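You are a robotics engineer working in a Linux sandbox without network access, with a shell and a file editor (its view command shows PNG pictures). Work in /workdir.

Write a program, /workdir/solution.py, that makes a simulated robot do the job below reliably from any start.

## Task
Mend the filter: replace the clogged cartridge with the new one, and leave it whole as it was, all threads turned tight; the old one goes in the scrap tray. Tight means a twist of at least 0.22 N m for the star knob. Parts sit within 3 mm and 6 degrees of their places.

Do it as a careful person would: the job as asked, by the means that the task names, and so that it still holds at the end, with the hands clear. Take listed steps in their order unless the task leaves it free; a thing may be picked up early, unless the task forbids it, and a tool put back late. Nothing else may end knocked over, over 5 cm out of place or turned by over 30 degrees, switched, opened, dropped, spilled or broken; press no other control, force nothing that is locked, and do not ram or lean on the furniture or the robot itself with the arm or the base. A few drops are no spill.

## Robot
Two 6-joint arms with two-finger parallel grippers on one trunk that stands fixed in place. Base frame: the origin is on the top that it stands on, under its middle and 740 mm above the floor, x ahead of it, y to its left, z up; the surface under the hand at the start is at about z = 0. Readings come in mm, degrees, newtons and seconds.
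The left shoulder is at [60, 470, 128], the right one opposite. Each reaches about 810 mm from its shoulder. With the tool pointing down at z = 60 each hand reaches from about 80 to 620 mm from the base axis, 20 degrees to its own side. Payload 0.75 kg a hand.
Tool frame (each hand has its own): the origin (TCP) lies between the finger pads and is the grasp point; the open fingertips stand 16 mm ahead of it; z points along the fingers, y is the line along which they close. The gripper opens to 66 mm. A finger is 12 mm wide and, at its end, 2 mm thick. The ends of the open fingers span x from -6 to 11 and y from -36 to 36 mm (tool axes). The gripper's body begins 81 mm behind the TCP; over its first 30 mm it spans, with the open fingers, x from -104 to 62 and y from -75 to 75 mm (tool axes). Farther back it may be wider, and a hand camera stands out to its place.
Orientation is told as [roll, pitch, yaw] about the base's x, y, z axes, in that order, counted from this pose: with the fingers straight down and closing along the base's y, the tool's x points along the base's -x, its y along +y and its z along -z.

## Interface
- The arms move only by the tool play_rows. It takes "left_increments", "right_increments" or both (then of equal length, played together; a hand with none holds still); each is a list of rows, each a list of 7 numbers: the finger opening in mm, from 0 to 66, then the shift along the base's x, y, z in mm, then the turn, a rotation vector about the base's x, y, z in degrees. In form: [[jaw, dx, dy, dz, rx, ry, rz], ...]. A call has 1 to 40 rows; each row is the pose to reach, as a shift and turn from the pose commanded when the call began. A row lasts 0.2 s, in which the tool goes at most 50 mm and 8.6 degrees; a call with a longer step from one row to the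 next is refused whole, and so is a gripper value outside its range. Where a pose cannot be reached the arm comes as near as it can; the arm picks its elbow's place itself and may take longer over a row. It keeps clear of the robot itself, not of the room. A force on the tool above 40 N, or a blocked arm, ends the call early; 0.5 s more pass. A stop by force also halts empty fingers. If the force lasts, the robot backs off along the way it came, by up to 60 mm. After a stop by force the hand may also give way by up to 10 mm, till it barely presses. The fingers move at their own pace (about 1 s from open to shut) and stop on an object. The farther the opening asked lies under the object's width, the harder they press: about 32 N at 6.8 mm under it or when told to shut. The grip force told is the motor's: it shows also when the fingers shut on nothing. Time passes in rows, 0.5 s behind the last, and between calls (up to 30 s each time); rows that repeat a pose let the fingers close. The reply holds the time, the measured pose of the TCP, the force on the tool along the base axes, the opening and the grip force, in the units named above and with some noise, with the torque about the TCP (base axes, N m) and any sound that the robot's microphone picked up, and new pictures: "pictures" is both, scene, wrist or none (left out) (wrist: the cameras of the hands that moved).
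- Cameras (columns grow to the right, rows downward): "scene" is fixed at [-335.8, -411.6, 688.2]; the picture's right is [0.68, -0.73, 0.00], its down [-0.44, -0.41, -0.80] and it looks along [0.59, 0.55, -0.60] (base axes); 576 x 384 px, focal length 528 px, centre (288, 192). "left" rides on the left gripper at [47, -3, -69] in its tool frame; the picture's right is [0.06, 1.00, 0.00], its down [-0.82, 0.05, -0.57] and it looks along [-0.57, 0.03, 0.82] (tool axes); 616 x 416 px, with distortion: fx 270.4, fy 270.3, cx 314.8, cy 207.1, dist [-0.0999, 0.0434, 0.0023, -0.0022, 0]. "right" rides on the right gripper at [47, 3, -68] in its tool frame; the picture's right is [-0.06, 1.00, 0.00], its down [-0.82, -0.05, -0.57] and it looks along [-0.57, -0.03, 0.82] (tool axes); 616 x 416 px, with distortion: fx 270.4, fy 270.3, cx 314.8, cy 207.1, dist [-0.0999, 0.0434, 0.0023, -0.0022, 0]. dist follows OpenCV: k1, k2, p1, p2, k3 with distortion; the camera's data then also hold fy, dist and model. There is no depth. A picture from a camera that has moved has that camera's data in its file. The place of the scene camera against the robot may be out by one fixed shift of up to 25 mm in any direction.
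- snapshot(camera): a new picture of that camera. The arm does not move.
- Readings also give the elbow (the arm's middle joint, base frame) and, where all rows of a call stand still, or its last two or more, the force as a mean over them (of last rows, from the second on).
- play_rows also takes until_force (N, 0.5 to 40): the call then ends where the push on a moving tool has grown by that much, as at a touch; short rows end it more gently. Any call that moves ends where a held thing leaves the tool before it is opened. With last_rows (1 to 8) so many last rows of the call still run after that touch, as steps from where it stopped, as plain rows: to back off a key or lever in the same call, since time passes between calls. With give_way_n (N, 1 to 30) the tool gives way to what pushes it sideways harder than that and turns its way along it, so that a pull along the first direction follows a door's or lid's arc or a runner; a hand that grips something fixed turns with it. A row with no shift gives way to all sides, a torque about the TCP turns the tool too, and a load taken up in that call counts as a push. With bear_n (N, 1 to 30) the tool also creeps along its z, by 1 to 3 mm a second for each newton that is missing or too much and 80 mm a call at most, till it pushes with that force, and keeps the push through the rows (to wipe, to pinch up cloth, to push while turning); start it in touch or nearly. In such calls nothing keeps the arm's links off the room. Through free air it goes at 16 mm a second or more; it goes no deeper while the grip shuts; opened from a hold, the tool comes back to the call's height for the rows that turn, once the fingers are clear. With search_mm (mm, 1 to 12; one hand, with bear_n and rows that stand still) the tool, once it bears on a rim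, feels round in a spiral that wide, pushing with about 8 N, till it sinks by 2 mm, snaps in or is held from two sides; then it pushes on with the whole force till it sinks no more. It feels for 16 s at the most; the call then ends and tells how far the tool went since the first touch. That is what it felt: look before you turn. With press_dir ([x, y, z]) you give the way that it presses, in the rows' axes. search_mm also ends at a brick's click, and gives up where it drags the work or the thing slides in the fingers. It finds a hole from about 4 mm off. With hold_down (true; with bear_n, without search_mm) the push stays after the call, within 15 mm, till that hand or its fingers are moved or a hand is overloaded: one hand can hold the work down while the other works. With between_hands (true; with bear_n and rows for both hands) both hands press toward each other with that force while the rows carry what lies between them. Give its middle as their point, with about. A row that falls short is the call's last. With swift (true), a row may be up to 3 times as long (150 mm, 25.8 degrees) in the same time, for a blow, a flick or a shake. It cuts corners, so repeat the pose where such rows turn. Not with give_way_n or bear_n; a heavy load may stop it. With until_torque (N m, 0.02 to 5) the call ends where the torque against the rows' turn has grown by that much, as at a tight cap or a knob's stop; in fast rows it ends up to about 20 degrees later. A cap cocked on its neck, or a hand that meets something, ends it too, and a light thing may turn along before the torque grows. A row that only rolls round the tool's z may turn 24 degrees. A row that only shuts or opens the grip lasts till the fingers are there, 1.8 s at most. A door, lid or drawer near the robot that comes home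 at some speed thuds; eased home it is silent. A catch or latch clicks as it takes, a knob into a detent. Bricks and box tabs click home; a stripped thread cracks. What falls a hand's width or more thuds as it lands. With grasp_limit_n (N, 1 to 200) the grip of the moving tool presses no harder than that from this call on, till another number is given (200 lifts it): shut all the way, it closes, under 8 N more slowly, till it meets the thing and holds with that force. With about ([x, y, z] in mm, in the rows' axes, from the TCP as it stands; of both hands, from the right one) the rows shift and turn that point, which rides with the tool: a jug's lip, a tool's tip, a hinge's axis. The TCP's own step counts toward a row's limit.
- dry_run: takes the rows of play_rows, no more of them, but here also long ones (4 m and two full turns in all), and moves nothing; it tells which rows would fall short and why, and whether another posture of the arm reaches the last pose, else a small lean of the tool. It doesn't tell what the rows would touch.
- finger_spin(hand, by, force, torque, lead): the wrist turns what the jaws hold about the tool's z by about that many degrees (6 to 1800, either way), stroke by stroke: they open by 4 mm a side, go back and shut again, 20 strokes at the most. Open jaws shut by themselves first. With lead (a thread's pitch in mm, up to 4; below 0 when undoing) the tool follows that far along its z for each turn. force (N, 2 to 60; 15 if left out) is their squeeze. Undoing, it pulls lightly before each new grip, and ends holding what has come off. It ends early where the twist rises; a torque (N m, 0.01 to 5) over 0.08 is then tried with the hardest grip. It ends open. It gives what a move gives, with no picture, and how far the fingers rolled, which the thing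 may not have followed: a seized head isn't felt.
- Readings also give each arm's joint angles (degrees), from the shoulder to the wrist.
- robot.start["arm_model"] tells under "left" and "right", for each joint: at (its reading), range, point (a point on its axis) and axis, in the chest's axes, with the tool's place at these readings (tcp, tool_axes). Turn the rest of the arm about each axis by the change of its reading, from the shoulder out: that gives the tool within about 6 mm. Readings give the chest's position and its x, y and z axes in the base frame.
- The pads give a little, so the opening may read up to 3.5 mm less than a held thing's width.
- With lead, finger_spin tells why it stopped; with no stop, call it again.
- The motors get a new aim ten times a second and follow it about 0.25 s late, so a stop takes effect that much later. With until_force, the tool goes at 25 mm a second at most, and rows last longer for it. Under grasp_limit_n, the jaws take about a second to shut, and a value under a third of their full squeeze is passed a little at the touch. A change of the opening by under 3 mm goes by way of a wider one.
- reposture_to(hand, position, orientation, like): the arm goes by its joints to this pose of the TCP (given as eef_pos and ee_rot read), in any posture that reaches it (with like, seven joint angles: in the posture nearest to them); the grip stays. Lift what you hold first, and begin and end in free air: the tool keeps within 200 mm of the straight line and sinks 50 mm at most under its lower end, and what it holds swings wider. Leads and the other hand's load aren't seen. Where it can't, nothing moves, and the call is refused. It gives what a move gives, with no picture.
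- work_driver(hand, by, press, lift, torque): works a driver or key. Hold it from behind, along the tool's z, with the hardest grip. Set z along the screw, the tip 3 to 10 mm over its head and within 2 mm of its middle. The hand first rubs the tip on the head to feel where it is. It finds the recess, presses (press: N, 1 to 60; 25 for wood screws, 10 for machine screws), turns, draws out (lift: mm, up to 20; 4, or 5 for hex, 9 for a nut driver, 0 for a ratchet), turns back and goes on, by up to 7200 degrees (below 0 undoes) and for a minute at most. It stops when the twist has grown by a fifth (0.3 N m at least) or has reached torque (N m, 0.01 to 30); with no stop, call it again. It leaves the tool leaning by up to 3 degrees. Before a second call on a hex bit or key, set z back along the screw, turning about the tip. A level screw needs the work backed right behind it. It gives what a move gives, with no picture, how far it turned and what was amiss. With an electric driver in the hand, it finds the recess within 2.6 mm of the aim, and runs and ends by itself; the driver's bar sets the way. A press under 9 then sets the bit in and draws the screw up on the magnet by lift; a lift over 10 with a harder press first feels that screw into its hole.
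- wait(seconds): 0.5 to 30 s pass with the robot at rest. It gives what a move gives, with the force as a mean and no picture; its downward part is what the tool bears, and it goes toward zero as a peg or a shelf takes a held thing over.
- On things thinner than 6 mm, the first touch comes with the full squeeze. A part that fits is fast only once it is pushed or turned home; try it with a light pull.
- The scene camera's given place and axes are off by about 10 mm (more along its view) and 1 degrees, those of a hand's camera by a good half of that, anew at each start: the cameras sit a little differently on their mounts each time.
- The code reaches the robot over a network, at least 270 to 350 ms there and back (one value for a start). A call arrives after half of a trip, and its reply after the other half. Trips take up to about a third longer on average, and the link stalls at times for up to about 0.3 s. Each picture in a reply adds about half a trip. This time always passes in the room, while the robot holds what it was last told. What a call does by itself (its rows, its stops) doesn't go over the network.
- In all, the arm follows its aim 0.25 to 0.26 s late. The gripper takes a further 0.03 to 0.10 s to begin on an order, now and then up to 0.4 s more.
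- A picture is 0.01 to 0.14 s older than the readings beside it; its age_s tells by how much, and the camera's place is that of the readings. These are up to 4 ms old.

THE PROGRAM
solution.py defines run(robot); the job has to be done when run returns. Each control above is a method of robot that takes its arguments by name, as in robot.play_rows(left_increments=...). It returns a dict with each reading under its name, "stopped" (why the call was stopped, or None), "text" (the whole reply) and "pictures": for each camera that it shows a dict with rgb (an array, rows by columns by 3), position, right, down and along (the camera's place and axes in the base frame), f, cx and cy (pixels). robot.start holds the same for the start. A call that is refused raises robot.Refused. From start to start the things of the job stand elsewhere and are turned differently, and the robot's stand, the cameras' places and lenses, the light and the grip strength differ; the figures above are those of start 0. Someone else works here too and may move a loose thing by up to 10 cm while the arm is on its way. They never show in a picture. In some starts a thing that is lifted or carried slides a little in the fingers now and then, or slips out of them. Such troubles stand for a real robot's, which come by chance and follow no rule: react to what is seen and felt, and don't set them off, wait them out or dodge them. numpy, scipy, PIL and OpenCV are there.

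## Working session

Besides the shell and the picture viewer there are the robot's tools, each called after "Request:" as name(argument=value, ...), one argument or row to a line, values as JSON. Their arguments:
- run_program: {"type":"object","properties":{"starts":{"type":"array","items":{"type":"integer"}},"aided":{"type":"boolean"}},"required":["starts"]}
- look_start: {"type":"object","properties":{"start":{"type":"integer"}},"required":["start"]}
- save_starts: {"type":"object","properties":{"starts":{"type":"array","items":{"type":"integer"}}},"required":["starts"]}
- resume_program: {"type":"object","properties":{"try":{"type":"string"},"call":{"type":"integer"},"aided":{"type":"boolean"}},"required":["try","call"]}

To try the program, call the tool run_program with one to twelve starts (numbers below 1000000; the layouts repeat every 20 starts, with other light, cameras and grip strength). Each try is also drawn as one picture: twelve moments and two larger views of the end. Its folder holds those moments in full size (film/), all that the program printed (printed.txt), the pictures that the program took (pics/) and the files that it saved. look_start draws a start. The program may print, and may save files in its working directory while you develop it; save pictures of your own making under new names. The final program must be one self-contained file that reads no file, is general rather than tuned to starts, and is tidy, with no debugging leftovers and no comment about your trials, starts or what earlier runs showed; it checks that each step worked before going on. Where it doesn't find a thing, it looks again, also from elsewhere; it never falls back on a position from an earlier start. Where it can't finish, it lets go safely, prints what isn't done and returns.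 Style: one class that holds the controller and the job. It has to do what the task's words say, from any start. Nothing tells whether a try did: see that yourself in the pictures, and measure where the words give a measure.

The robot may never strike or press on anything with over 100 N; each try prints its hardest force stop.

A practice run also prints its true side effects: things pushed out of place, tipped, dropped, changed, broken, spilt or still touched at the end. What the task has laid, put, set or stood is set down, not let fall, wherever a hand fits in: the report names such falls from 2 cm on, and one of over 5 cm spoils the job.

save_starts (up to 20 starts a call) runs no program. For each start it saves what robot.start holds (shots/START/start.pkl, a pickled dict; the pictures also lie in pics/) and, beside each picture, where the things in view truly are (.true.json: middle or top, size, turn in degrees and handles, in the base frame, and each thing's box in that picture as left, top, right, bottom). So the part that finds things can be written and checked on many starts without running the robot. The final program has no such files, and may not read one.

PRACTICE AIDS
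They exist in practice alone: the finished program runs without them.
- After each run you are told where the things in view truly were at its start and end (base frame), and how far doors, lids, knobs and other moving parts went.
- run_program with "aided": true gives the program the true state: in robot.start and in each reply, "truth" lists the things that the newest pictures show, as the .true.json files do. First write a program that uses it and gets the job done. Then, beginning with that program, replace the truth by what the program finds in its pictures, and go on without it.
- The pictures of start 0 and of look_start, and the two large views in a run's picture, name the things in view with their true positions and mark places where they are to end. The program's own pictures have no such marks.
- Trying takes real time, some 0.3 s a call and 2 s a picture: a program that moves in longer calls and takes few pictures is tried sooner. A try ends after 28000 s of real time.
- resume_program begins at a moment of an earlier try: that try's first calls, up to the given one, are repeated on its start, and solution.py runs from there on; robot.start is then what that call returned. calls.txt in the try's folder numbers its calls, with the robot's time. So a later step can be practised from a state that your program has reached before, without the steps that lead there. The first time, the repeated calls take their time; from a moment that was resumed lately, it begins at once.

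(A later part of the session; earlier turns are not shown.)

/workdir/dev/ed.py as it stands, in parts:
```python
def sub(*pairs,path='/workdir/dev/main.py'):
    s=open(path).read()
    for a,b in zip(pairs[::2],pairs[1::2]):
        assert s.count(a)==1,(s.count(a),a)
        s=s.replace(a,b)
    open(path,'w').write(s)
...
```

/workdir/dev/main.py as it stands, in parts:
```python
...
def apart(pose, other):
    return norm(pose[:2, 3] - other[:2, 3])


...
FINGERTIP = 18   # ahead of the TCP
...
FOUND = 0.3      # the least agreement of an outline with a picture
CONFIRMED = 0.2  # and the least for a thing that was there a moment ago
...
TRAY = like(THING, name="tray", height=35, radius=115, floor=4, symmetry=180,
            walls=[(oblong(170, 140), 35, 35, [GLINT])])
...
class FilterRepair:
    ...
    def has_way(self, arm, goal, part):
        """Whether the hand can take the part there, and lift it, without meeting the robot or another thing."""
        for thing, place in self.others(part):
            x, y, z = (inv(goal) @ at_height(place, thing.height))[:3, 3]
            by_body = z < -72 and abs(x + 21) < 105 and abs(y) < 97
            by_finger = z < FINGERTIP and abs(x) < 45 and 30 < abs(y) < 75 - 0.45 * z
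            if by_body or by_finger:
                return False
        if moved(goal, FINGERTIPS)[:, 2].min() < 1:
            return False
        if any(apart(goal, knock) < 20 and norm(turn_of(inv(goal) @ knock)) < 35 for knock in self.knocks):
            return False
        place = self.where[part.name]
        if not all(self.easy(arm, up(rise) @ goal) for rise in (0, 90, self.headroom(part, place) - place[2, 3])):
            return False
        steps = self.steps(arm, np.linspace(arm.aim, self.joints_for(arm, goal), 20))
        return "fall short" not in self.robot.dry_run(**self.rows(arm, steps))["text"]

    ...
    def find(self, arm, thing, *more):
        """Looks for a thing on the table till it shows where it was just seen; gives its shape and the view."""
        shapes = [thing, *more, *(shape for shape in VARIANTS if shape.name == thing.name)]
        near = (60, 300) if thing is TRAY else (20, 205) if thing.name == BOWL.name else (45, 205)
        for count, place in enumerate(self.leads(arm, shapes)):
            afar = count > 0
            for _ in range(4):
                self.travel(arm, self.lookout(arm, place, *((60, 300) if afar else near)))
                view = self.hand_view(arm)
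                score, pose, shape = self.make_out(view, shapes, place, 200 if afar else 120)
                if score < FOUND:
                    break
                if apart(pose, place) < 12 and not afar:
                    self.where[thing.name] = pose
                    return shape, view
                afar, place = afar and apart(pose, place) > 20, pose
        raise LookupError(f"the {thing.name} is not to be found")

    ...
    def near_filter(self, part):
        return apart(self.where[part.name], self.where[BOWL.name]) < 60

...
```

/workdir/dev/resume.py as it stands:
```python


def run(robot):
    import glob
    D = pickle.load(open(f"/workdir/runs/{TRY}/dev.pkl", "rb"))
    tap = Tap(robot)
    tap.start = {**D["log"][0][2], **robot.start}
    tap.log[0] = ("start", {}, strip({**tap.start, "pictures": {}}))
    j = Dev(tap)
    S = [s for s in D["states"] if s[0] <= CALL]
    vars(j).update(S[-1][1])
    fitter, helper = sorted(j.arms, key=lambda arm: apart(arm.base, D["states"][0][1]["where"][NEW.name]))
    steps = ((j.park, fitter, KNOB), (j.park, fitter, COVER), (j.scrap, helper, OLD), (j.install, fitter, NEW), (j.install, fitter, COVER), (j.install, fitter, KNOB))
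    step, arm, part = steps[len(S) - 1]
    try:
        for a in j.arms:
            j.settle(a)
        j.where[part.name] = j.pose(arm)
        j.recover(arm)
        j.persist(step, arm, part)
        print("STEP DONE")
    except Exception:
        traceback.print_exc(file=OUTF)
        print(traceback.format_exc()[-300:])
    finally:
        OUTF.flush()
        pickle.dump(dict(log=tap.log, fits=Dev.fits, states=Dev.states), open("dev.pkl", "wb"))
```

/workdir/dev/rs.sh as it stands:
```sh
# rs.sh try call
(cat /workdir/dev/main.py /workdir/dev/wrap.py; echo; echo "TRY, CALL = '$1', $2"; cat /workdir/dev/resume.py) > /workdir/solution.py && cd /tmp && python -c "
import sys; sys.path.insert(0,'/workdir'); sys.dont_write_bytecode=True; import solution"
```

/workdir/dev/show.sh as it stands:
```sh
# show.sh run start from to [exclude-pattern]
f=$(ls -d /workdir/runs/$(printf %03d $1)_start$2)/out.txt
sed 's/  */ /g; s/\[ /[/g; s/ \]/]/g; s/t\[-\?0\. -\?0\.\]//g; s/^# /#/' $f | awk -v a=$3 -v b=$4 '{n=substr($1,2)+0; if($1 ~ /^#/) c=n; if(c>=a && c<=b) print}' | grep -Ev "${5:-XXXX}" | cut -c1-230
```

View /tmp/a.png

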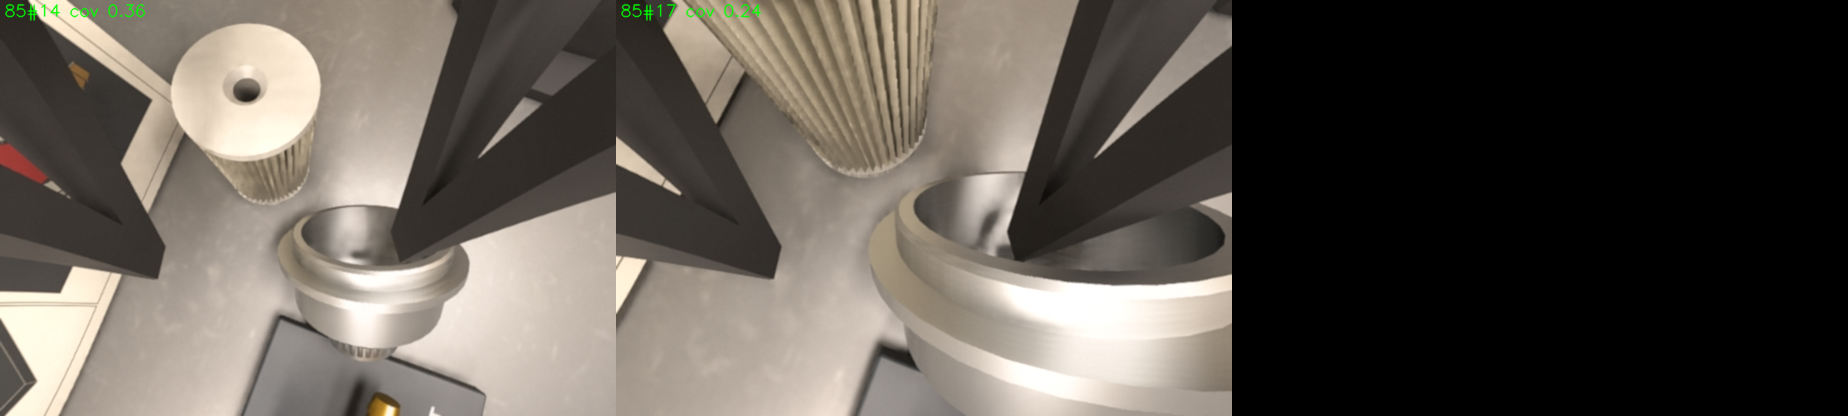

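View /workdir/runs/031_start85/film.png

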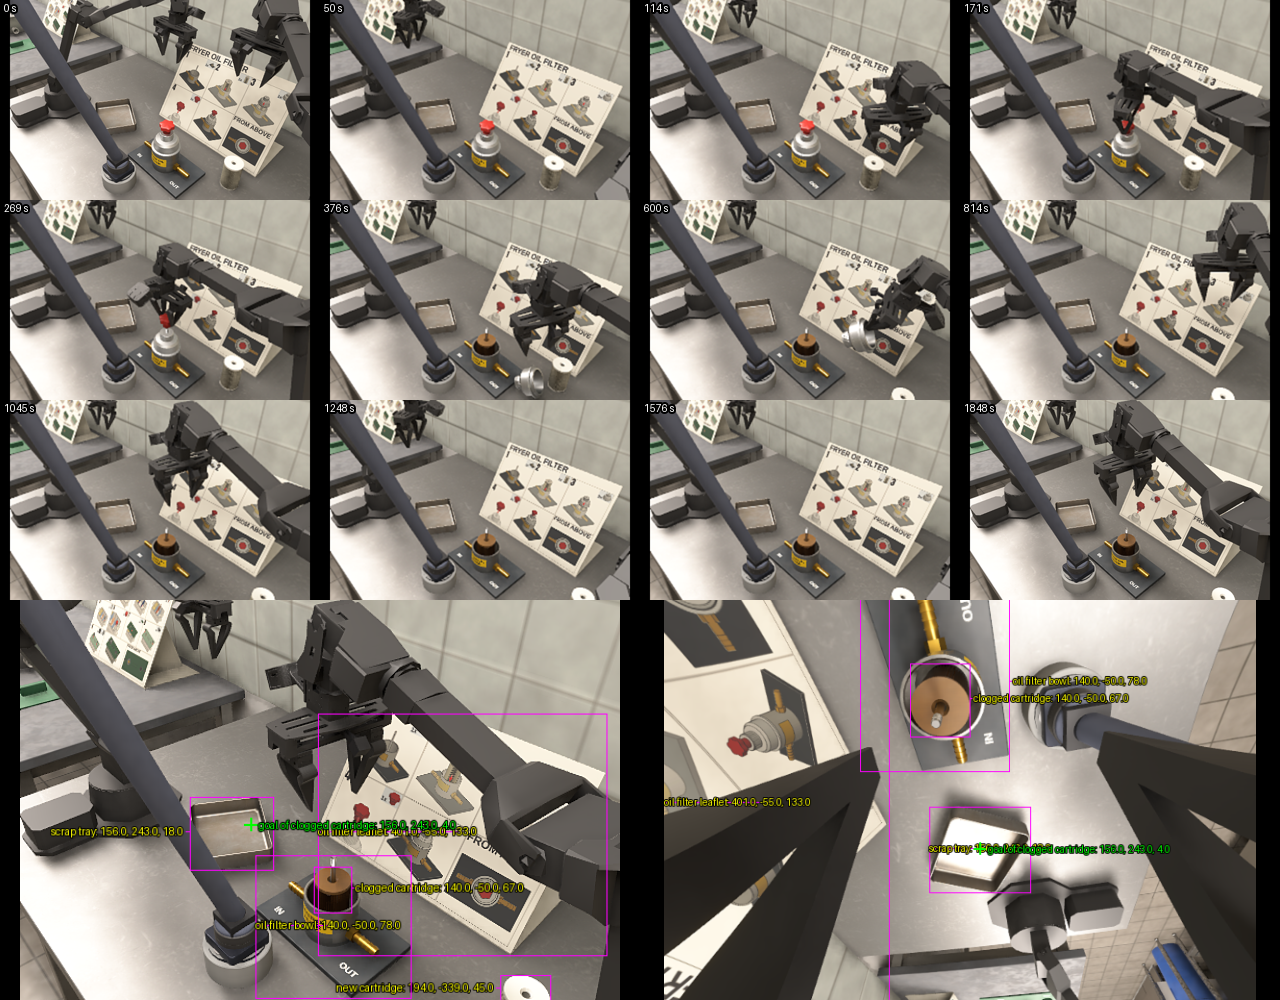

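```bash
cd /workdir/dev; sh show.sh 31 85 50 130 'has_way|go\(' | head -70; sh show.sh 30 18 0 60 'has_way|go\(|search' | head -50
```

```text
#50 498s set_jaws(right,66) -> [210.7 -199.7 53.5]t[10.3 -21.8]b116 F[-0.8 0.4 -1.7] Tz -0.08 w 65.8
#53 506s park(right,cover)
#53 506s pick_up(right,cover)
#53 506s find(right,cover)
#55 514s search(cover,[155.3 -170.7 0.]t[0.1 -0.3]b-65,120) -> (0.22,[267.4 -246.8 -2.2]t[-0.3 0.1]b-0) TRUE [169. -194. 33.]
#55 514s search(cover,[155.3 -170.7 0.]t[0.1 -0.3]b-65,120) -> (0.25,[257.8 -240. -2.7]t[0.1 -0.1]b-60) TRUE [169. -194. 33.]
#55 514s search(cover,[155.3 -170.7 85.]t[0.1 -0.3]b-65,120) -> (0.22,[51.1 -88.5 84.4]b165) TRUE [169. -194. 33.]
#55 514s search(cover,[155.3 -170.7 0.]t[0.1 -0.3]b-65,120) -> (0.17,[162.1 -206.2 -0.5]t[-0.1 0.]b-3) TRUE [169. -194. 33.]
#55 514s search(cover,[155.3 -170.7 0.]t[0.1 -0.3]b-65,120) -> (0.33,[156.1 -170.6 -3.4]t[0.3 -0.6]b-64) TRUE [169. -194. 33.]
#56 514s set_right(right,cover,cover,-25,0,[49.4 38. 56.3]t[24.2 -0.]b180)
#56 514s take(right,cover,0,[49.4 38. 56.3]t[24.2 -0.]b180)
#56 514s approach(right,cover,0,[49.4 38. 56.3]t[24.2 -0.]b180)
#59 536s search(cover,[156.1 -170.6 -3.4]t[0.3 -0.6]b-64,10) -> (0.35,[155.4 -171.1 -3.5]t[0.1 -0.2]b-65) TRUE [169. -194. 33.]
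#59 536s align(right,[210.6 -200.1 114.4]t[10.1 -22.]b115) -> [210.8 -199.3 114.4]t[10.7 -21.6]b116 F[1. 1.3 1.] Tz 0.06 w 65.8
#61 541s search(cover,[155.4 -171.1 -3.5]t[0.1 -0.2]b-65,10) -> (0.22,[155.7 -170.6 -4.9]b-66) TRUE [169. -194. 33.]
#61 541s align(right,[210.6 -200.1 51.3]t[9.9 -22.1]b114) -> [210.4 -199.4 53.3]t[10. -21.9]b115 F[0.5 0.8 2.8] Tz 0.10 w 65.8
#62 544s set_jaws(right,0) -> [210.2 -199.1 52.9]t[10. -22.1]b115 F[-0.4 -0.1 3.7] Tz -0.06 w 35.8
#62 544s take RAISED RuntimeError it is not between the fingers
#62 544s set_right RAISED RuntimeError it is not between the fingers
#62 544s pick_up RAISED RuntimeError it is not between the fingers
#62 544s park RAISED RuntimeError it is not between the fingers
#62 544s recover(right)
#63 545s ease(right) -> [210.1 -199.1 52.9]t[10. -22.1]b115 F[0.1 -0.6 -0.7] Tz -0.04 w 35.8
#64 546s set_jaws(right,66) -> [210.1 -198.9 53.]t[10. -22.2]b115 F[-0.3 -0.7 -1.9] Tz -0.01 w 65.9
#67 554s park(right,cover)
#67 554s pick_up(right,cover)
#67 554s find(right,cover)
#69 563s search(cover,[155.7 -170.6 0.]b-66,120) -> (0.22,[264.9 -247.3 -1.7]t[-0.2 -0.]b1) TRUE [169. -194. 33.]
#69 563s search(cover,[155.7 -170.6 0.]b-66,120) -> (0.26,[255.6 -240.3 -2.]t[0. -0.1]b-65) TRUE [169. -194. 33.]
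#69 563s search(cover,[155.7 -170.6 85.]b-66,120) -> (0.22,[52.5 -85.1 85.1]b174) TRUE [169. -194. 33.]
#69 563s search(cover,[155.7 -170.6 0.]b-66,120) -> (0.17,[162.7 -206.4 -0.4]t[-0.1 0.1]b0) TRUE [169. -194. 33.]
#69 563s search(cover,[155.7 -170.6 0.]b-66,120) -> (0.32,[156.1 -170.5 -3.2]t[0.3 -0.6]b-64) TRUE [169. -194. 33.]
#70 563s set_right(right,cover,cover,-25,0,[49.4 38. 56.3]t[24.2 -0.]b180)
#70 563s take(right,cover,0,[49.4 38. 56.3]t[24.2 -0.]b180)
#70 563s approach(right,cover,0,[49.4 38. 56.3]t[24.2 -0.]b180)
#73 584s search(cover,[156.1 -170.5 -3.2]t[0.3 -0.6]b-64,10) -> (0.33,[154.7 -171.1 -3.1]t[0.2 -0.4]b-64) TRUE [169. -194. 33.]
#73 584s align(right,[210.4 -199. 115.7]t[10.5 -21.8]b116) -> [211.2 -197.5 115.7]t[10.2 -21.9]b115 F[1. 0.4 3.] Tz 0.08 w 65.9
#75 589s search(cover,[154.7 -171.1 -3.1]t[0.2 -0.4]b-64,10) -> (0.26,[155.2 -170.1 -4.]t[0.1 -0.2]b-65) TRUE [168. -194. 33.]
#75 589s align(right,[210.4 -199. 52.3]t[10.2 -22.]b115) -> [211.1 -199.2 53.2]t[10.2 -21.8]b116 F[1.8 0. 2.8] Tz 0.11 w 65.9
#76 592s set_jaws(right,0) -> [210.7 -198.9 51.6]t[10.5 -21.9]b116 F[3. -0.1 1.2] Tz 0.05 w 10.4
#78 600s search(new cartridge,[233.7 -219.6 0.]t[-0.3 0.1]b3,125) -> (0.53,[196.1 -333.1 -0.3]t[0.1 -0.]b1) TRUE [194. -339. 45.]
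#78 600s free_spot(right,[49.4 38. 56.3]t[24.2 -0.]b180,[-5.4 0. 27.4]t[-38.3 -0.]b180) -> [343.3 -440.2 0.]b-119
#84 630s lower(right,[352.6 -501.8 56.3]t[-11.7 -21.2]b61,25)
#91 643s ease(right) -> [353.4 -501.7 52.5]t[-12. -21.1]b61 F[-1.8 0. 2.7] Tz 0.01 w 10.2
#92 645s set_jaws(right,66) -> [353.5 -501.7 52.6]t[-11.9 -21.]b61 F[-0.4 0.8 -0.6] Tz 0.04 w 65.9
#93 647s find(right,cover)
#96 659s search(cover,[343.3 -440.2 0.]b-119,120) -> (0.06,[330. -506.5 -1.]t[-0.1 0.]b0) TRUE [330. -469. 33.]
#96 659s search(cover,[343.3 -440.2 0.]b-119,120) -> (0.11,[317.4 -474.2 -0.3]t[0. 0.1]b68) TRUE [330. -469. 33.]
#96 659s search(cover,[343.3 -440.2 85.]b-119,120) -> (0.22,[437.5 -369.6 84.4]t[-0.6 0.1]b169) TRUE [330. -469. 33.]
#96 659s search(cover,[343.3 -440.2 0.]b-119,120) -> (0.08,[312.6 -496.8 2.1]b-0) TRUE [330. -469. 33.]
#96 659s search(cover,[343.3 -440.2 0.]b-119,120) -> (0.28,[340. -442.8 -3.3]t[-0.2 -0.4]b-114) TRUE [330. -469. 33.]
#97 659s search(cover,[190. -260. 0.]b0,400) -> (0.22,[228.4 -325.3 -0.5]t[-0. -0.1]b0) TRUE [330. -469. 33.]
#100 675s search(cover,[286.4 -430.1 0.]b10,200) -> (0.13,[193.2 -314.7 0.8]t[0. 0.1]b-0) TRUE [330. -469. 33.]
#100 675s search(cover,[286.4 -430.1 0.]b10,200) -> (0.14,[145.2 -377. -0.1]b-91) TRUE [330. -469. 33.]
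#100 675s search(cover,[286.4 -430.1 85.]b10,200) -> (0.30,[453.2 -414.9 85.2]t[-0.2 -0.]b-176) TRUE [330. -469. 33.]
#100 675s search(cover,[286.4 -430.1 0.]b10,200) -> (0.13,[310.8 -498.4 -0.9]t[-0.1 0.]b-0) TRUE [330. -469. 33.]
#100 675s search(cover,[286.4 -430.1 0.]b10,200) -> (0.23,[202.8 -298.3 0.6]t[0. 0.1]b-111) TRUE [330. -469. 33.]
#102 698s search(cover,[427. -568.4 0.]b-15,200) -> (0.13,[323.1 -484.6 0.]b-0) TRUE [330. -469. 33.]
#102 698s search(cover,[427. -568.4 0.]b-15,200) -> (0.19,[330.7 -493. 1.1]b134) TRUE [330. -469. 33.]
#102 698s search(cover,[427. -568.4 85.]b-15,200) -> (0.30,[628.5 -694.7 85.3]t[-0.4 0.]b-180) TRUE [330. -469. 33.]
#102 698s search(cover,[427. -568.4 0.]b-15,200) -> (0.16,[326.4 -484.7 -1.8]b1) TRUE [330. -469. 33.]
#102 698s search(cover,[427. -568.4 0.]b-15,200) -> (0.26,[513.9 -518.9 0.7]t[-0.2 -0.]b3) TRUE [330. -469. 33.]
#104 722s search(cover,[389. -280. 0.]b30,200) -> (0.13,[339.9 -456. -0.3]t[0.1 0.1]b0) TRUE [330. -469. 33.]
#104 722s search(cover,[389. -280. 0.]b30,200) -> (0.17,[339.1 -455.5 0.2]b73) TRUE [330. -469. 33.]
#104 722s search(cover,[389. -280. 85.]b30,200) -> (0.22,[372.5 -87.2 85.1]b151) TRUE [330. -469. 33.]
#104 722s search(cover,[389. -280. 0.]b30,200) -> (0.18,[327. -446.9 0.1]b0) TRUE [330. -469. 33.]
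#104 722s search(cover,[389. -280. 0.]b30,200) -> (0.18,[496.9 -234.4 0.9]b2) TRUE [330. -469. 33.]
#106 748s search(cover,[236.1 -617.8 0.]b-40,200) -> (0.12,[327.4 -485.4 0.3]t[0.1 0.]b0) TRUE [330. -469. 33.]
#106 748s search(cover,[236.1 -617.8 0.]b-40,200) -> (0.18,[325.2 -488.6 -3.2]t[-0.2 -0.]b11) TRUE [330. -469. 33.]
#106 748s search(cover,[236.1 -617.8 85.]b-40,200) -> (0.22,[436.8 -618.8 84.7]b175) TRUE [330. -469. 33.]
#2 503s recover(right)
#3 504s ease(right) -> [304.4 -314.3 108.5]t[-0.1 0.5]b-148 F[-0.8 -1.3 -1.] Tz 0.05 w 66.0
#4 505s set_jaws(right,66) -> [304.5 -314.2 108.6]t[-0.1 0.5]b-148 F[-2. -0.6 -0.9] Tz 0.00 w 66.0
#7 511s persist(fn,right,cover)
#7 511s park(right,cover)
#7 511s pick_up(right,cover)
#7 511s find(right,cover)
#12 526s set_right(right,cover,cover,10,0,[-1.4 38. 67.9]t[-9.9 -0.]b180)
#12 526s take(right,cover,0,[-1.4 38. 67.9]t[-9.9 -0.]b180)
#12 526s approach(right,cover,0,[-1.4 38. 67.9]t[-9.9 -0.]b180)
#15 542s align(right,[146.2 -232.2 99.2]t[-4.8 -8.7]b-119) -> [145.6 -232.1 99.2]t[-4.8 -8.8]b-118 F[0. 0.8 2.5] Tz 0.03 w 66.0
#17 545s align(right,[146.5 -232. 67.5]t[-4.8 -8.7]b-119) -> [146.5 -232.4 67.7]t[-5. -8.8]b-119 F[-0.7 -0.1 2.6] Tz -0.01 w 66.0
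#18 548s set_jaws(right,0) -> [147. -233.2 67.3]t[-5. -8.7]b-118 F[-0.5 0.2 1.7] Tz 0.03 w 10.0
#20 552s free_spot(right,[6. 38. 53.2]t[43.2 -0.]b180,[-1.4 38. 67.9]t[-9.9 -0.]b180) -> [314. -340.6 0.]b152
#25 572s lower(right,[290.9 -371.3 53.2]t[-38.2 20.3]b-28,25)
#31 583s ease(right) -> [293. -370.2 52.]t[-38.5 20.1]b-29 F[-0.6 -3.9 3.1] Tz 0.05 w 9.9
#32 585s set_jaws(right,66) -> [293.1 -370.1 52.1]t[-38.5 20.2]b-29 F[-0.5 -2.7 1.5] Tz 0.05 w 65.8
#33 588s find(right,cover)
#38 608s set_right(right,cover,cover,42,0,[-5.4 0. 27.4]t[-38.3 -0.]b180)
#38 608s take(right,cover,0,[-5.4 0. 27.4]t[-38.3 -0.]b180)
#38 608s approach(right,cover,0,[-5.4 0. 27.4]t[-38.3 -0.]b180)
#43 633s align(right,[354.1 -358.7 114.2]t[33.3 -19.]b-30) -> [353.1 -358.7 113.9]t[33.6 -18.9]b-30 F[0.5 0.5 -4.] Tz -0.05 w 65.8
#46 640s align(right,[355.7 -357.9 28.1]t[34.1 -17.5]b-27) -> [356.5 -358.4 27.4]t[34.1 -17.2]b-27 F[-4.3 -0.5 0.8] Tz -0.06 w 65.8
#47 642s set_jaws(right,0) -> [356.5 -358.3 27.4]t[34.3 -17.1]b-27 F[-1.1 -0.4 2.8] Tz 0.05 w 38.2
#49 645s free_spot(right,[6.8 0. 70.2]t[48.6 -0.]b180,[-5.4 0. 27.4]t[-38.3 -0.]b180) -> [345.1 -470. 0.]b90
#53 668s lower(right,[345.1 -463.2 70.2]t[0. 48.6]b-90,25)
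#59 679s ease(right) -> [347.1 -461.6 71.5]t[-0.6 48.8]b-89 F[-2.2 -1.2 3.] Tz 0.08 w 38.2
#60 681s set_jaws(right,66) -> [346.7 -461.2 71.2]t[-0.5 48.7]b-89 F[-1.7 -1.4 0.4] Tz -0.01 w 66.0
```

```bash
cd /workdir/dev; python ov.py 31:85:10,96,8 30:18:35,37 2>&1 | tail -3
```

```text
(no output)
```

View /tmp/a.png

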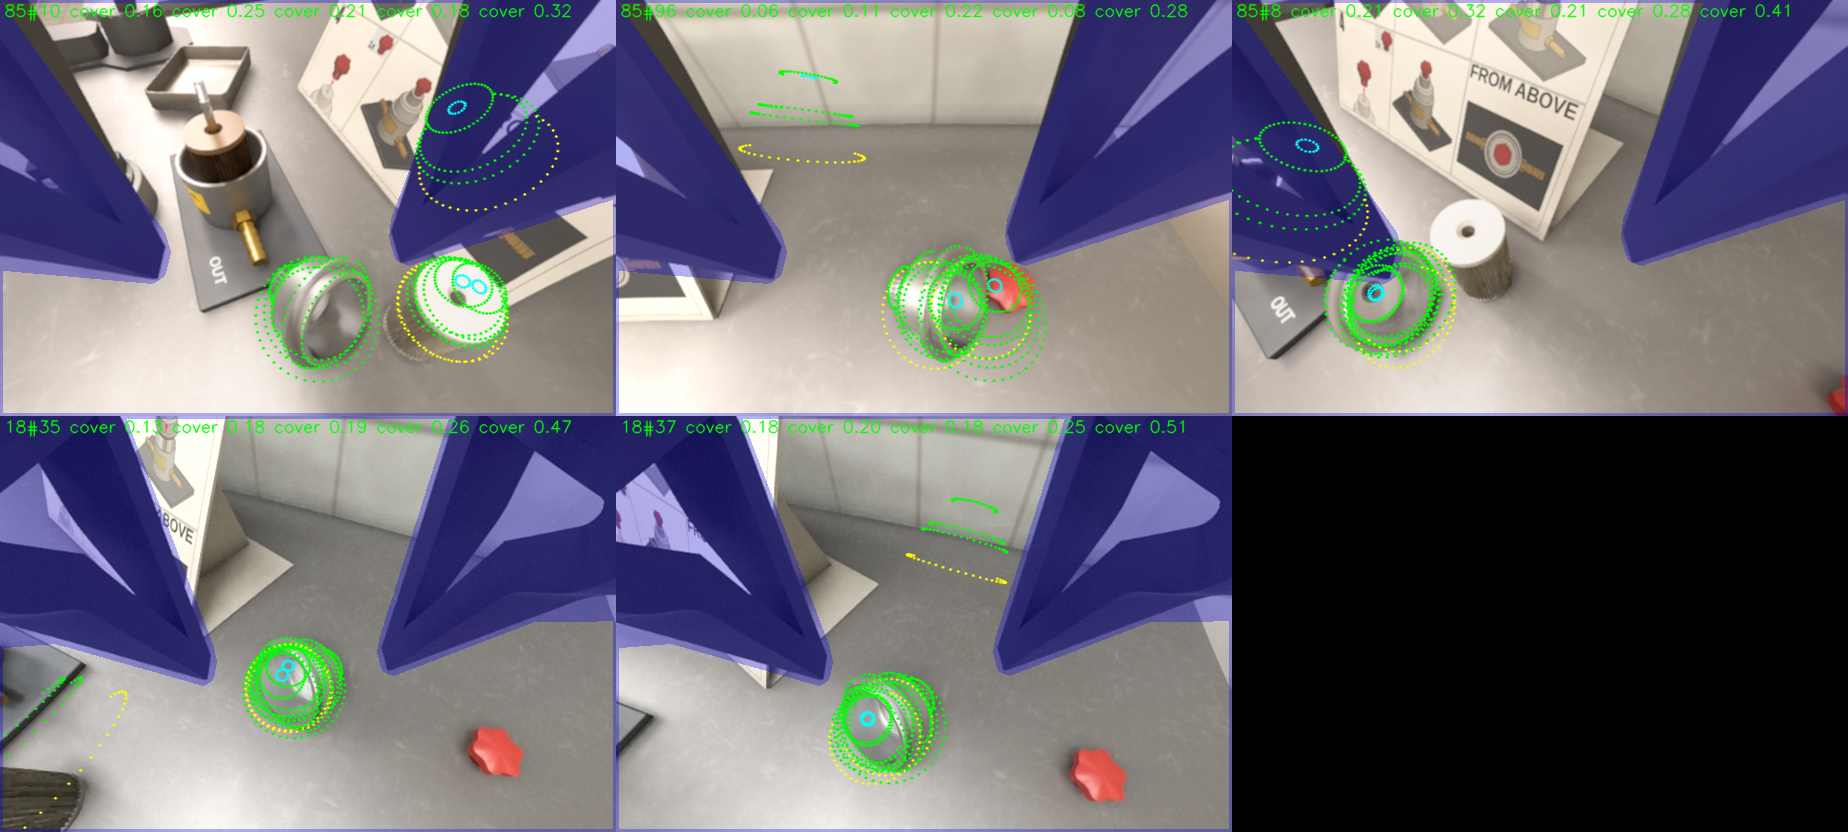

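```bash
cd /workdir/dev; cat ed.py; python - <<'E'
from ed import *
sub('''            by_finger = z < FINGERTIP and abs(x) < 45 and 30 < abs(y) < 75 - 0.45 * z
''','''            gap = 30 if thing is TRAY or self.near_filter(thing) else 0  # these may be under the part
            by_finger = z < FINGERTIP and abs(x) < 45 and gap <= abs(y) < 75 - 0.45 * z
''','''                if score < FOUND:
                    break
                if apart(pose, place) < 12 and not afar:
                    self.where[thing.name] = pose
                    return shape, view
''','''                still_there = apart(pose, place) < 12 and not afar
                if score < (CONFIRMED if still_there and place is self.where.get(thing.name) else FOUND):
                    break
                if still_there:
                    self.where[thing.name] = pose
                    return shape, view
''')
E
awk 'length>120' main.py; grep -n "call" ../runs/031_start85/solution.py | grep TRY; grep -n "^TRY" ../runs/031_start85/solution.py
```

```text
def sub(*pairs,path='/workdir/dev/main.py'):
    s=open(path).read()
    for a,b in zip(pairs[::2],pairs[1::2]):
        assert s.count(a)==1,(s.count(a),a)
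        s=s.replace(a,b)
    open(path,'w').write(s)
def method(name,text,path='/workdir/dev/main.py'):
    import re
    s=open(path).read()
    m=re.search(r'(    @staticmethod\n)?    def %s\(.*?\n(?=\n    (def |@|# ---)|\n\n\S|\Z)'%name,s,re.S); assert m,name
    open(path,'w').write(s[:m.start()]+text.lstrip('\n')+s[m.end()+(0 if text else 1):])
1347:TRY, CALL = '029_start85', 149
```

```bash
cd /workdir/dev; sh rs.sh 029_start85 149
```

```text
(no output)
```

Request:
resume_program(
  try="029_start85",
  call=149,
  aided=true,
)

```text
start 85: the program ran to its end; ended at 863 s after 149 calls; force stops 0; side effects: none; picture: runs/032_start85/film.png
truly, at the start (base frame, mm): new cartridge middle [234.0, -226.0, 45.0], turned -57.0 degrees; filter cover middle [140.0, -50.0, 110.0], turned -90.0 degrees; star knob middle [140.0, -50.0, 157.0], turned -90.0 degrees; filter scrap top [156.0, 243.0, 4.0], turned -119.0 degrees; oil filter leaflet middle [401.0, -55.0, 133.0], turned -89.0 degrees; oil filter bowl middle [140.0, -50.0, 78.0], turned -90.0 degrees; scrap tray middle [156.0, 243.0, 18.0], turned -119.0 degrees
truly, at the end (base frame, mm): new cartridge middle [247.0, -246.0, 45.0], turned -60.0 degrees; filter cover middle [167.0, -192.0, 33.0], turned -152.0 degrees; clogged cartridge middle [140.0, -50.0, 67.0], turned -90.0 degrees; filter scrap top [156.0, 243.0, 4.0], turned -119.0 degrees; oil filter bowl middle [140.0, -50.0, 78.0], turned -90.0 degrees; oil filter leaflet middle [401.0, -55.0, 133.0], turned -89.0 degrees; scrap tray middle [156.0, 243.0, 18.0], turned -119.0 degrees
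cover: it is not where it was
cover: it is not where it was
cover: it is not where it was
cover: it is not where it was
cover: it is not where it was
cover: it is not where it was
cover: it is not where it was
cover: it is not where it was
cover: it is not where it was
cover: it is not where it was
cover: it is not where it was
cover: it is not where it was
p, arm, part)
    ~~~~~~~~~^^^^^^^^^^^^^^^^^
  File "solution.py", line 1285, in method
    r = getattr(FilterRepair, name)(self, *a, **k)
  File "solution.py", line 1159, in persist
    raise LookupError(f"the {part.name} went wrong time and again")
LookupError: the cover went wrong time and again
```

```bash
cd /workdir/dev; sh show.sh 32 85 0 40 'has_way.*False' | head -70
```

```text
#2 346s recover(right)
#3 347s ease(right) -> [256.1 -281.8 241.5]t[0.3 0.3]b-142 F[0.8 1.4 -0.6] Tz -0.01 w 65.9
#4 348s set_jaws(right,66) -> [256.1 -281.8 241.5]t[0.3 0.3]b-142 F[1.8 0.8 0.] Tz -0.02 w 65.9
#5 350s go(right,[256.1 -281.8 241.5]t[0.3 0.3]b-142) -> [256.1 -281.9 241.5]t[0.3 0.3]b-142 F[1. 0.8 0.5] Tz -0.01 w 65.9
#6 351s persist(fn,right,cover)
#6 351s park(right,cover)
#6 351s pick_up(right,cover)
#6 351s find(right,cover)
#7 353s go(right,[223.4 -312.7 205.]b-136) -> [222.7 -311.9 204.5]t[0. 0.1]b-136 F[2.4 3.1 2.3] Tz -0.05 w 65.9
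#8 353s search(cover,[255.9 -281.6 0.]t[0.2 0.3]b-142,120) -> (0.22,[171. -216.3 2.5]t[-0.1 -0.1]b-2) TRUE [169. -194. 33.]
#8 353s search(cover,[255.9 -281.6 0.]t[0.2 0.3]b-142,120) -> (0.31,[172.8 -217.7 3.7]t[0. -0.2]b54) TRUE [169. -194. 33.]
#8 353s search(cover,[255.9 -281.6 85.]t[0.2 0.3]b-142,120) -> (0.21,[199.8 -161.2 84.9]t[0.1 -0.]b144) TRUE [169. -194. 33.]
#8 353s search(cover,[255.9 -281.6 0.]t[0.2 0.3]b-142,120) -> (0.28,[180.1 -221.6 -1.6]t[-0.2 -0.1]b-0) TRUE [169. -194. 33.]
#8 353s search(cover,[255.9 -281.6 0.]t[0.2 0.3]b-142,120) -> (0.35,[154.7 -178.4 1.]t[-0. 0.1]b-62) TRUE [169. -194. 33.]
#9 365s go(right,[140.8 -221.2 205.]b-108) -> [141.8 -221.6 206.]t[0.3 -0.4]b-108 F[-1.1 -2.5 -1.] Tz -0.03 w 65.9
#10 365s search(cover,[154.7 -178.4 0.]t[-0. 0.1]b-62,120) -> (0.15,[277.8 -234.7 -0.5]t[-0.3 0.]b-0) TRUE [169. -194. 33.]
#10 365s search(cover,[154.7 -178.4 0.]t[-0. 0.1]b-62,120) -> (0.24,[270.5 -241.3 -3.6]t[0.1 0.1]b59) TRUE [169. -194. 33.]
#10 365s search(cover,[154.7 -178.4 85.]t[-0. 0.1]b-62,120) -> (0.16,[244.6 -217.7 82.1]t[-0.1 0.3]b-78) TRUE [169. -194. 33.]
#10 365s search(cover,[154.7 -178.4 0.]t[-0. 0.1]b-62,120) -> (0.18,[167.3 -207.9 2.]t[-0. -0.1]b-0) TRUE [169. -194. 33.]
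#10 365s search(cover,[154.7 -178.4 0.]t[-0. 0.1]b-62,120) -> (0.33,[155.9 -170.9 -2.9]t[0.3 -0.6]b-64) TRUE [169. -194. 33.]
#11 365s has_way(right,[141.2 -232.6 53.2]t[-1.7 -27.6]b122,cover) -> True
#11 365s set_right(right,cover,cover,-25,0,[49.4 -39.9 56.]t[24.2 -13.4]b-173)
#11 365s take(right,cover,0,[49.4 -39.9 56.]t[24.2 -13.4]b-173)
#11 365s approach(right,cover,0,[49.4 -39.9 56.]t[24.2 -13.4]b-173)
#12 383s go(right,[141.2 -232.6 114.2]t[-1.7 -27.6]b122) -> [141.2 -233.6 113.]t[-1.4 -27.6]b122 F[1.4 4.3 0.9] Tz 0.05 w 65.9
#13 383s search(cover,[155.9 -170.9 -2.9]t[0.3 -0.6]b-64,10) -> (0.32,[156.4 -170.6 -2.3]t[0.2 -0.5]b-64) TRUE [169. -194. 33.]
#13 383s align(right,[142.1 -232.4 113.]t[-1.5 -27.7]b123) -> [141.2 -233.6 113.]t[-1.4 -27.6]b122 F[1.4 4.3 0.9] Tz 0.05 w 65.9
#14 387s go(right,[142.1 -232.4 53.7]t[-1.5 -27.7]b123) -> [142.8 -231.3 54.8]t[-1.3 -28.]b123 F[0.5 0.7 2.9] Tz 0.12 w 65.9
#15 387s search(cover,[156.4 -170.6 -2.3]t[0.2 -0.5]b-64,10) -> (0.16,[155.9 -170.9 -2.8]t[0.1 -0.2]b-64) TRUE [169. -194. 33.]
#15 387s take RAISED RuntimeError it is not where it was
#15 387s set_right RAISED RuntimeError it is not where it was
#15 387s pick_up RAISED RuntimeError it is not where it was
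#15 387s park RAISED RuntimeError it is not where it was
#15 387s recover(right)
#16 390s ease(right) -> [142.4 -231.4 54.4]t[-1.3 -27.8]b123 F[-1. -2.4 1.3] Tz 0.09 w 65.9
#17 391s set_jaws(right,66) -> [142.4 -230.9 54.9]t[-1.3 -28.1]b123 F[-0.4 -1.5 0.7] Tz 0.08 w 65.9
#18 393s go(right,[142.4 -230.9 94.9]t[-1.3 -28.1]b123) -> [142.9 -230.4 95.2]t[-1.2 -28.]b123 F[0.6 0.4 -3.8] Tz -0.07 w 65.9
#19 397s go(right,[142.4 -230.9 205.]t[-1.3 -28.1]b123) -> [143.7 -232.2 207.7]t[-1.4 -28.]b123 F[0.8 1. -3.] Tz -0.04 w 65.9
#20 398s park(right,cover)
#20 398s pick_up(right,cover)
#20 398s find(right,cover)
#21 407s go(right,[142.6 -213.4 205.]b-108) -> [143.2 -212.6 206.]t[-0.1 -0.]b-108 F[-0.6 -3.3 -2.5] Tz -0.04 w 65.9
#22 407s search(cover,[156.4 -170.6 0.]t[0.2 -0.5]b-64,120) -> (0.18,[275.2 -240.5 0.8]t[-0.1 -0.1]b-2) TRUE [169. -195. 33.]
#22 407s search(cover,[156.4 -170.6 0.]t[0.2 -0.5]b-64,120) -> (0.17,[272.4 -243.8 -6.3]t[0. 0.1]b56) TRUE [169. -195. 33.]
#22 407s search(cover,[156.4 -170.6 85.]t[0.2 -0.5]b-64,120) -> (0.24,[51.9 -88.5 84.7]b167) TRUE [169. -195. 33.]
#22 407s search(cover,[156.4 -170.6 0.]t[0.2 -0.5]b-64,120) -> (0.18,[162.6 -206.8 -1.8]t[0. 0.1]b-2) TRUE [169. -195. 33.]
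#22 407s search(cover,[156.4 -170.6 0.]t[0.2 -0.5]b-64,120) -> (0.33,[156.6 -171.5 -2.8]t[0.3 -0.7]b-65) TRUE [169. -195. 33.]
#23 407s has_way(right,[141. -233.1 53.2]t[-2.1 -27.6]b122,cover) -> True
#23 407s set_right(right,cover,cover,-25,0,[49.4 -39.9 56.]t[24.2 -13.4]b-173)
#23 407s take(right,cover,0,[49.4 -39.9 56.]t[24.2 -13.4]b-173)
#23 407s approach(right,cover,0,[49.4 -39.9 56.]t[24.2 -13.4]b-173)
#24 425s go(right,[141. -233.1 114.2]t[-2.1 -27.6]b122) -> [141.3 -232.2 114.1]t[-2.3 -27.8]b122 F[1.8 2.6 1.8] Tz 0.06 w 65.9
#25 425s search(cover,[156.6 -171.5 -2.8]t[0.3 -0.7]b-65,10) -> (0.33,[156.5 -171.2 -2.8]t[0.2 -0.4]b-64) TRUE [169. -195. 33.]
#25 425s align(right,[142.6 -233.2 114.1]t[-1.3 -27.7]b123) -> [141.3 -232.2 114.1]t[-2.3 -27.8]b122 F[1.8 2.6 1.8] Tz 0.06 w 65.9
#26 430s go(right,[142.6 -233.2 53.2]t[-1.3 -27.7]b123) -> [142.1 -233.3 54.3]t[-1.3 -27.8]b123 F[0.1 0.1 3.3] Tz 0.10 w 65.9
#27 430s search(cover,[156.5 -171.2 -2.8]t[0.2 -0.4]b-64,10) -> (0.15,[156.1 -170.7 -2.8]t[0.1 -0.2]b-64) TRUE [169. -194. 33.]
#27 430s take RAISED RuntimeError it is not where it was
#27 430s set_right RAISED RuntimeError it is not where it was
#27 430s pick_up RAISED RuntimeError it is not where it was
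#27 430s park RAISED RuntimeError it is not where it was
#27 430s recover(right)
#28 432s ease(right) -> [141.2 -233.9 53.7]t[-1.1 -27.7]b124 F[0.1 1. -1.1] Tz 0.04 w 65.9
#29 433s set_jaws(right,66) -> [141.1 -233.7 53.9]t[-1. -27.8]b123 F[-0.2 0.9 -1.1] Tz 0.04 w 65.9
#30 436s go(right,[141.1 -233.7 93.9]t[-1. -27.8]b123) -> [141.6 -232.7 94.2]t[-1.1 -27.8]b124 F[0.3 1. -2.9] Tz -0.06 w 65.9
#31 440s go(right,[141.1 -233.7 205.]t[-1. -27.8]b123) -> [141.9 -234. 206.7]t[-1.1 -28.]b124 F[0.3 0.6 -2.8] Tz -0.05 w 65.9
#32 441s park(right,cover)
#32 441s pick_up(right,cover)
#32 441s find(right,cover)
#33 450s go(right,[142.7 -214.1 205.]b-108) -> [143.1 -214. 206.9]t[-0.3 -0.1]b-108 F[-1.1 -4.2 -2.9] Tz -0.01 w 65.9
#34 450s search(cover,[156.5 -171.2 0.]t[0.2 -0.4]b-64,120) -> (0.18,[277.5 -237.7 -0.]t[-0.1 -0.1]b0) TRUE [169. -194. 33.]
```

```bash
cd /workdir/dev; cat ov.py; cat t30.py | head -40
```

```text
import sys,glob,pickle,importlib
from main import *
from util import sheet
from PIL import Image
np.set_printoptions(precision=1,suppress=True,linewidth=200)
class Run:
    def __init__(s,run,st='*'):
        s.d=glob.glob(f'/workdir/runs/{run:03d}_start{st}')[0]; D=pickle.load(open(s.d+'/dev.pkl','rb'))
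        s.log,s.fits,s.states=D['log'],D['fits'],D['states']
        s.j=FilterRepair(SimpleNamespace(start=s.log[0][2]))
    def pic(s,n):
        c,p=list(s.log[n][2]['pictures'].items())[0]; p=dict(p); p['rgb']=cv2.imdecode(p['rgb'],1); return p
    def view(s,meta):
        if isinstance(meta,int): meta=[f[1] for f in s.fits if f[1][0]==meta][-1]
        p=s.pic(meta[0]); v=s.j.view_of(p,*meta[1:]); v.rgb=p['rgb']; return v
    def at(s,n): return [f for f in s.fits if f[1][0]==n]
COL=[(255,255,0),(0,255,255),(0,255,0),(255,0,255),(255,128,0)]
def overlay(j,v,items,sc=1,crop=None,gamma=0.8):
    im=(255*(v.rgb/255.)**gamma).astype(np.uint8); im[v.clear==0]=im[v.clear==0]*0.7+np.array([0,0,70])
    im=cv2.resize(im,None,fx=sc,fy=sc,interpolation=cv2.INTER_CUBIC)
    for th,pose in items:
        _,looks,px,_=j.expect(v,th,pose)
        for l,u in zip(looks,px): cv2.circle(im,tuple(np.round(((u+.5)*sc-.5)*16).astype(int)),int(12*sc**.5),COL[l],-1,cv2.LINE_AA,4)
    if crop: im=im[crop[1]*sc:crop[3]*sc,crop[0]*sc:crop[2]*sc]
    return np.ascontiguousarray(im[::-1,::-1] if v.rgb.shape[0]==416 else im)
if __name__=='__main__':
    ims=[];L=[]; import os; os.system('rm -f /tmp/a.png')
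    for spec in sys.argv[1:]:
        run,st,ns=spec.split(':'); R=Run(int(run),st)
        for n in map(int,ns.split(',')):
            while not R.log[n][2]['pictures']: n+=1
            F=R.at(n)
            if F: ims.append(overlay(R.j,R.view(n),[(f[2][0],f[4][1]) for f in F])); L.append(f'{st}#{n} '+' '.join(f'{f[2][0].name[:5]} {f[4][0]:.2f}' for f in F))
            else:
                im=R.pic(n)['rgb']; ims.append(np.ascontiguousarray(im[::-1,::-1] if im.shape[0]==416 else im)); L.append(f'{st}#{n}')
    sheet(ims,'/tmp/a.png',min(len(ims),2 if len(ims)==4 else 3),L)
import re,glob,sys,collections
import numpy as np
num=r'-?\d+\.?\d*'
T=collections.defaultdict(list)
for run in sys.argv[1:]:
  for f in sorted(glob.glob(f'/workdir/runs/{int(run):03d}_start*/out.txt')):
    L=open(f).read().split('\n'); step='survey'; tag=f.split('/')[-2]; group={}
    for i,l in enumerate(L):
        m=re.search(r' (park|scrap|install)\((\w+),([\w ]+)\)$',l)
        if m: step=m[1][:3]+m[3][:3]
        m=re.match(r'# *(\d+)',l); n=m and m[1]
        m=re.search(r'search\(([\w ]+),.*,(\d+)\) -> \((%s)'%num,l)
        if m:
            k=(step,m[1],m[2],n); group[k]=max(group.get(k,-1),float(m[3]))
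        m=re.search(r'check_hold.* sc (%s)'%num,l)
        if m: T[step,'hold',''].append((float(m[1]),tag,n))
    for k,v in group.items(): T[k[:3]].append((v,tag,k[3]))
for k,v in sorted(T.items()):
    v.sort(); print(k,len(v),'med',v[len(v)//2][0],' '.join(f'{a}@{b[1:3]}:{b[9:]}#{c}' for a,b,c in v[:4]))
```

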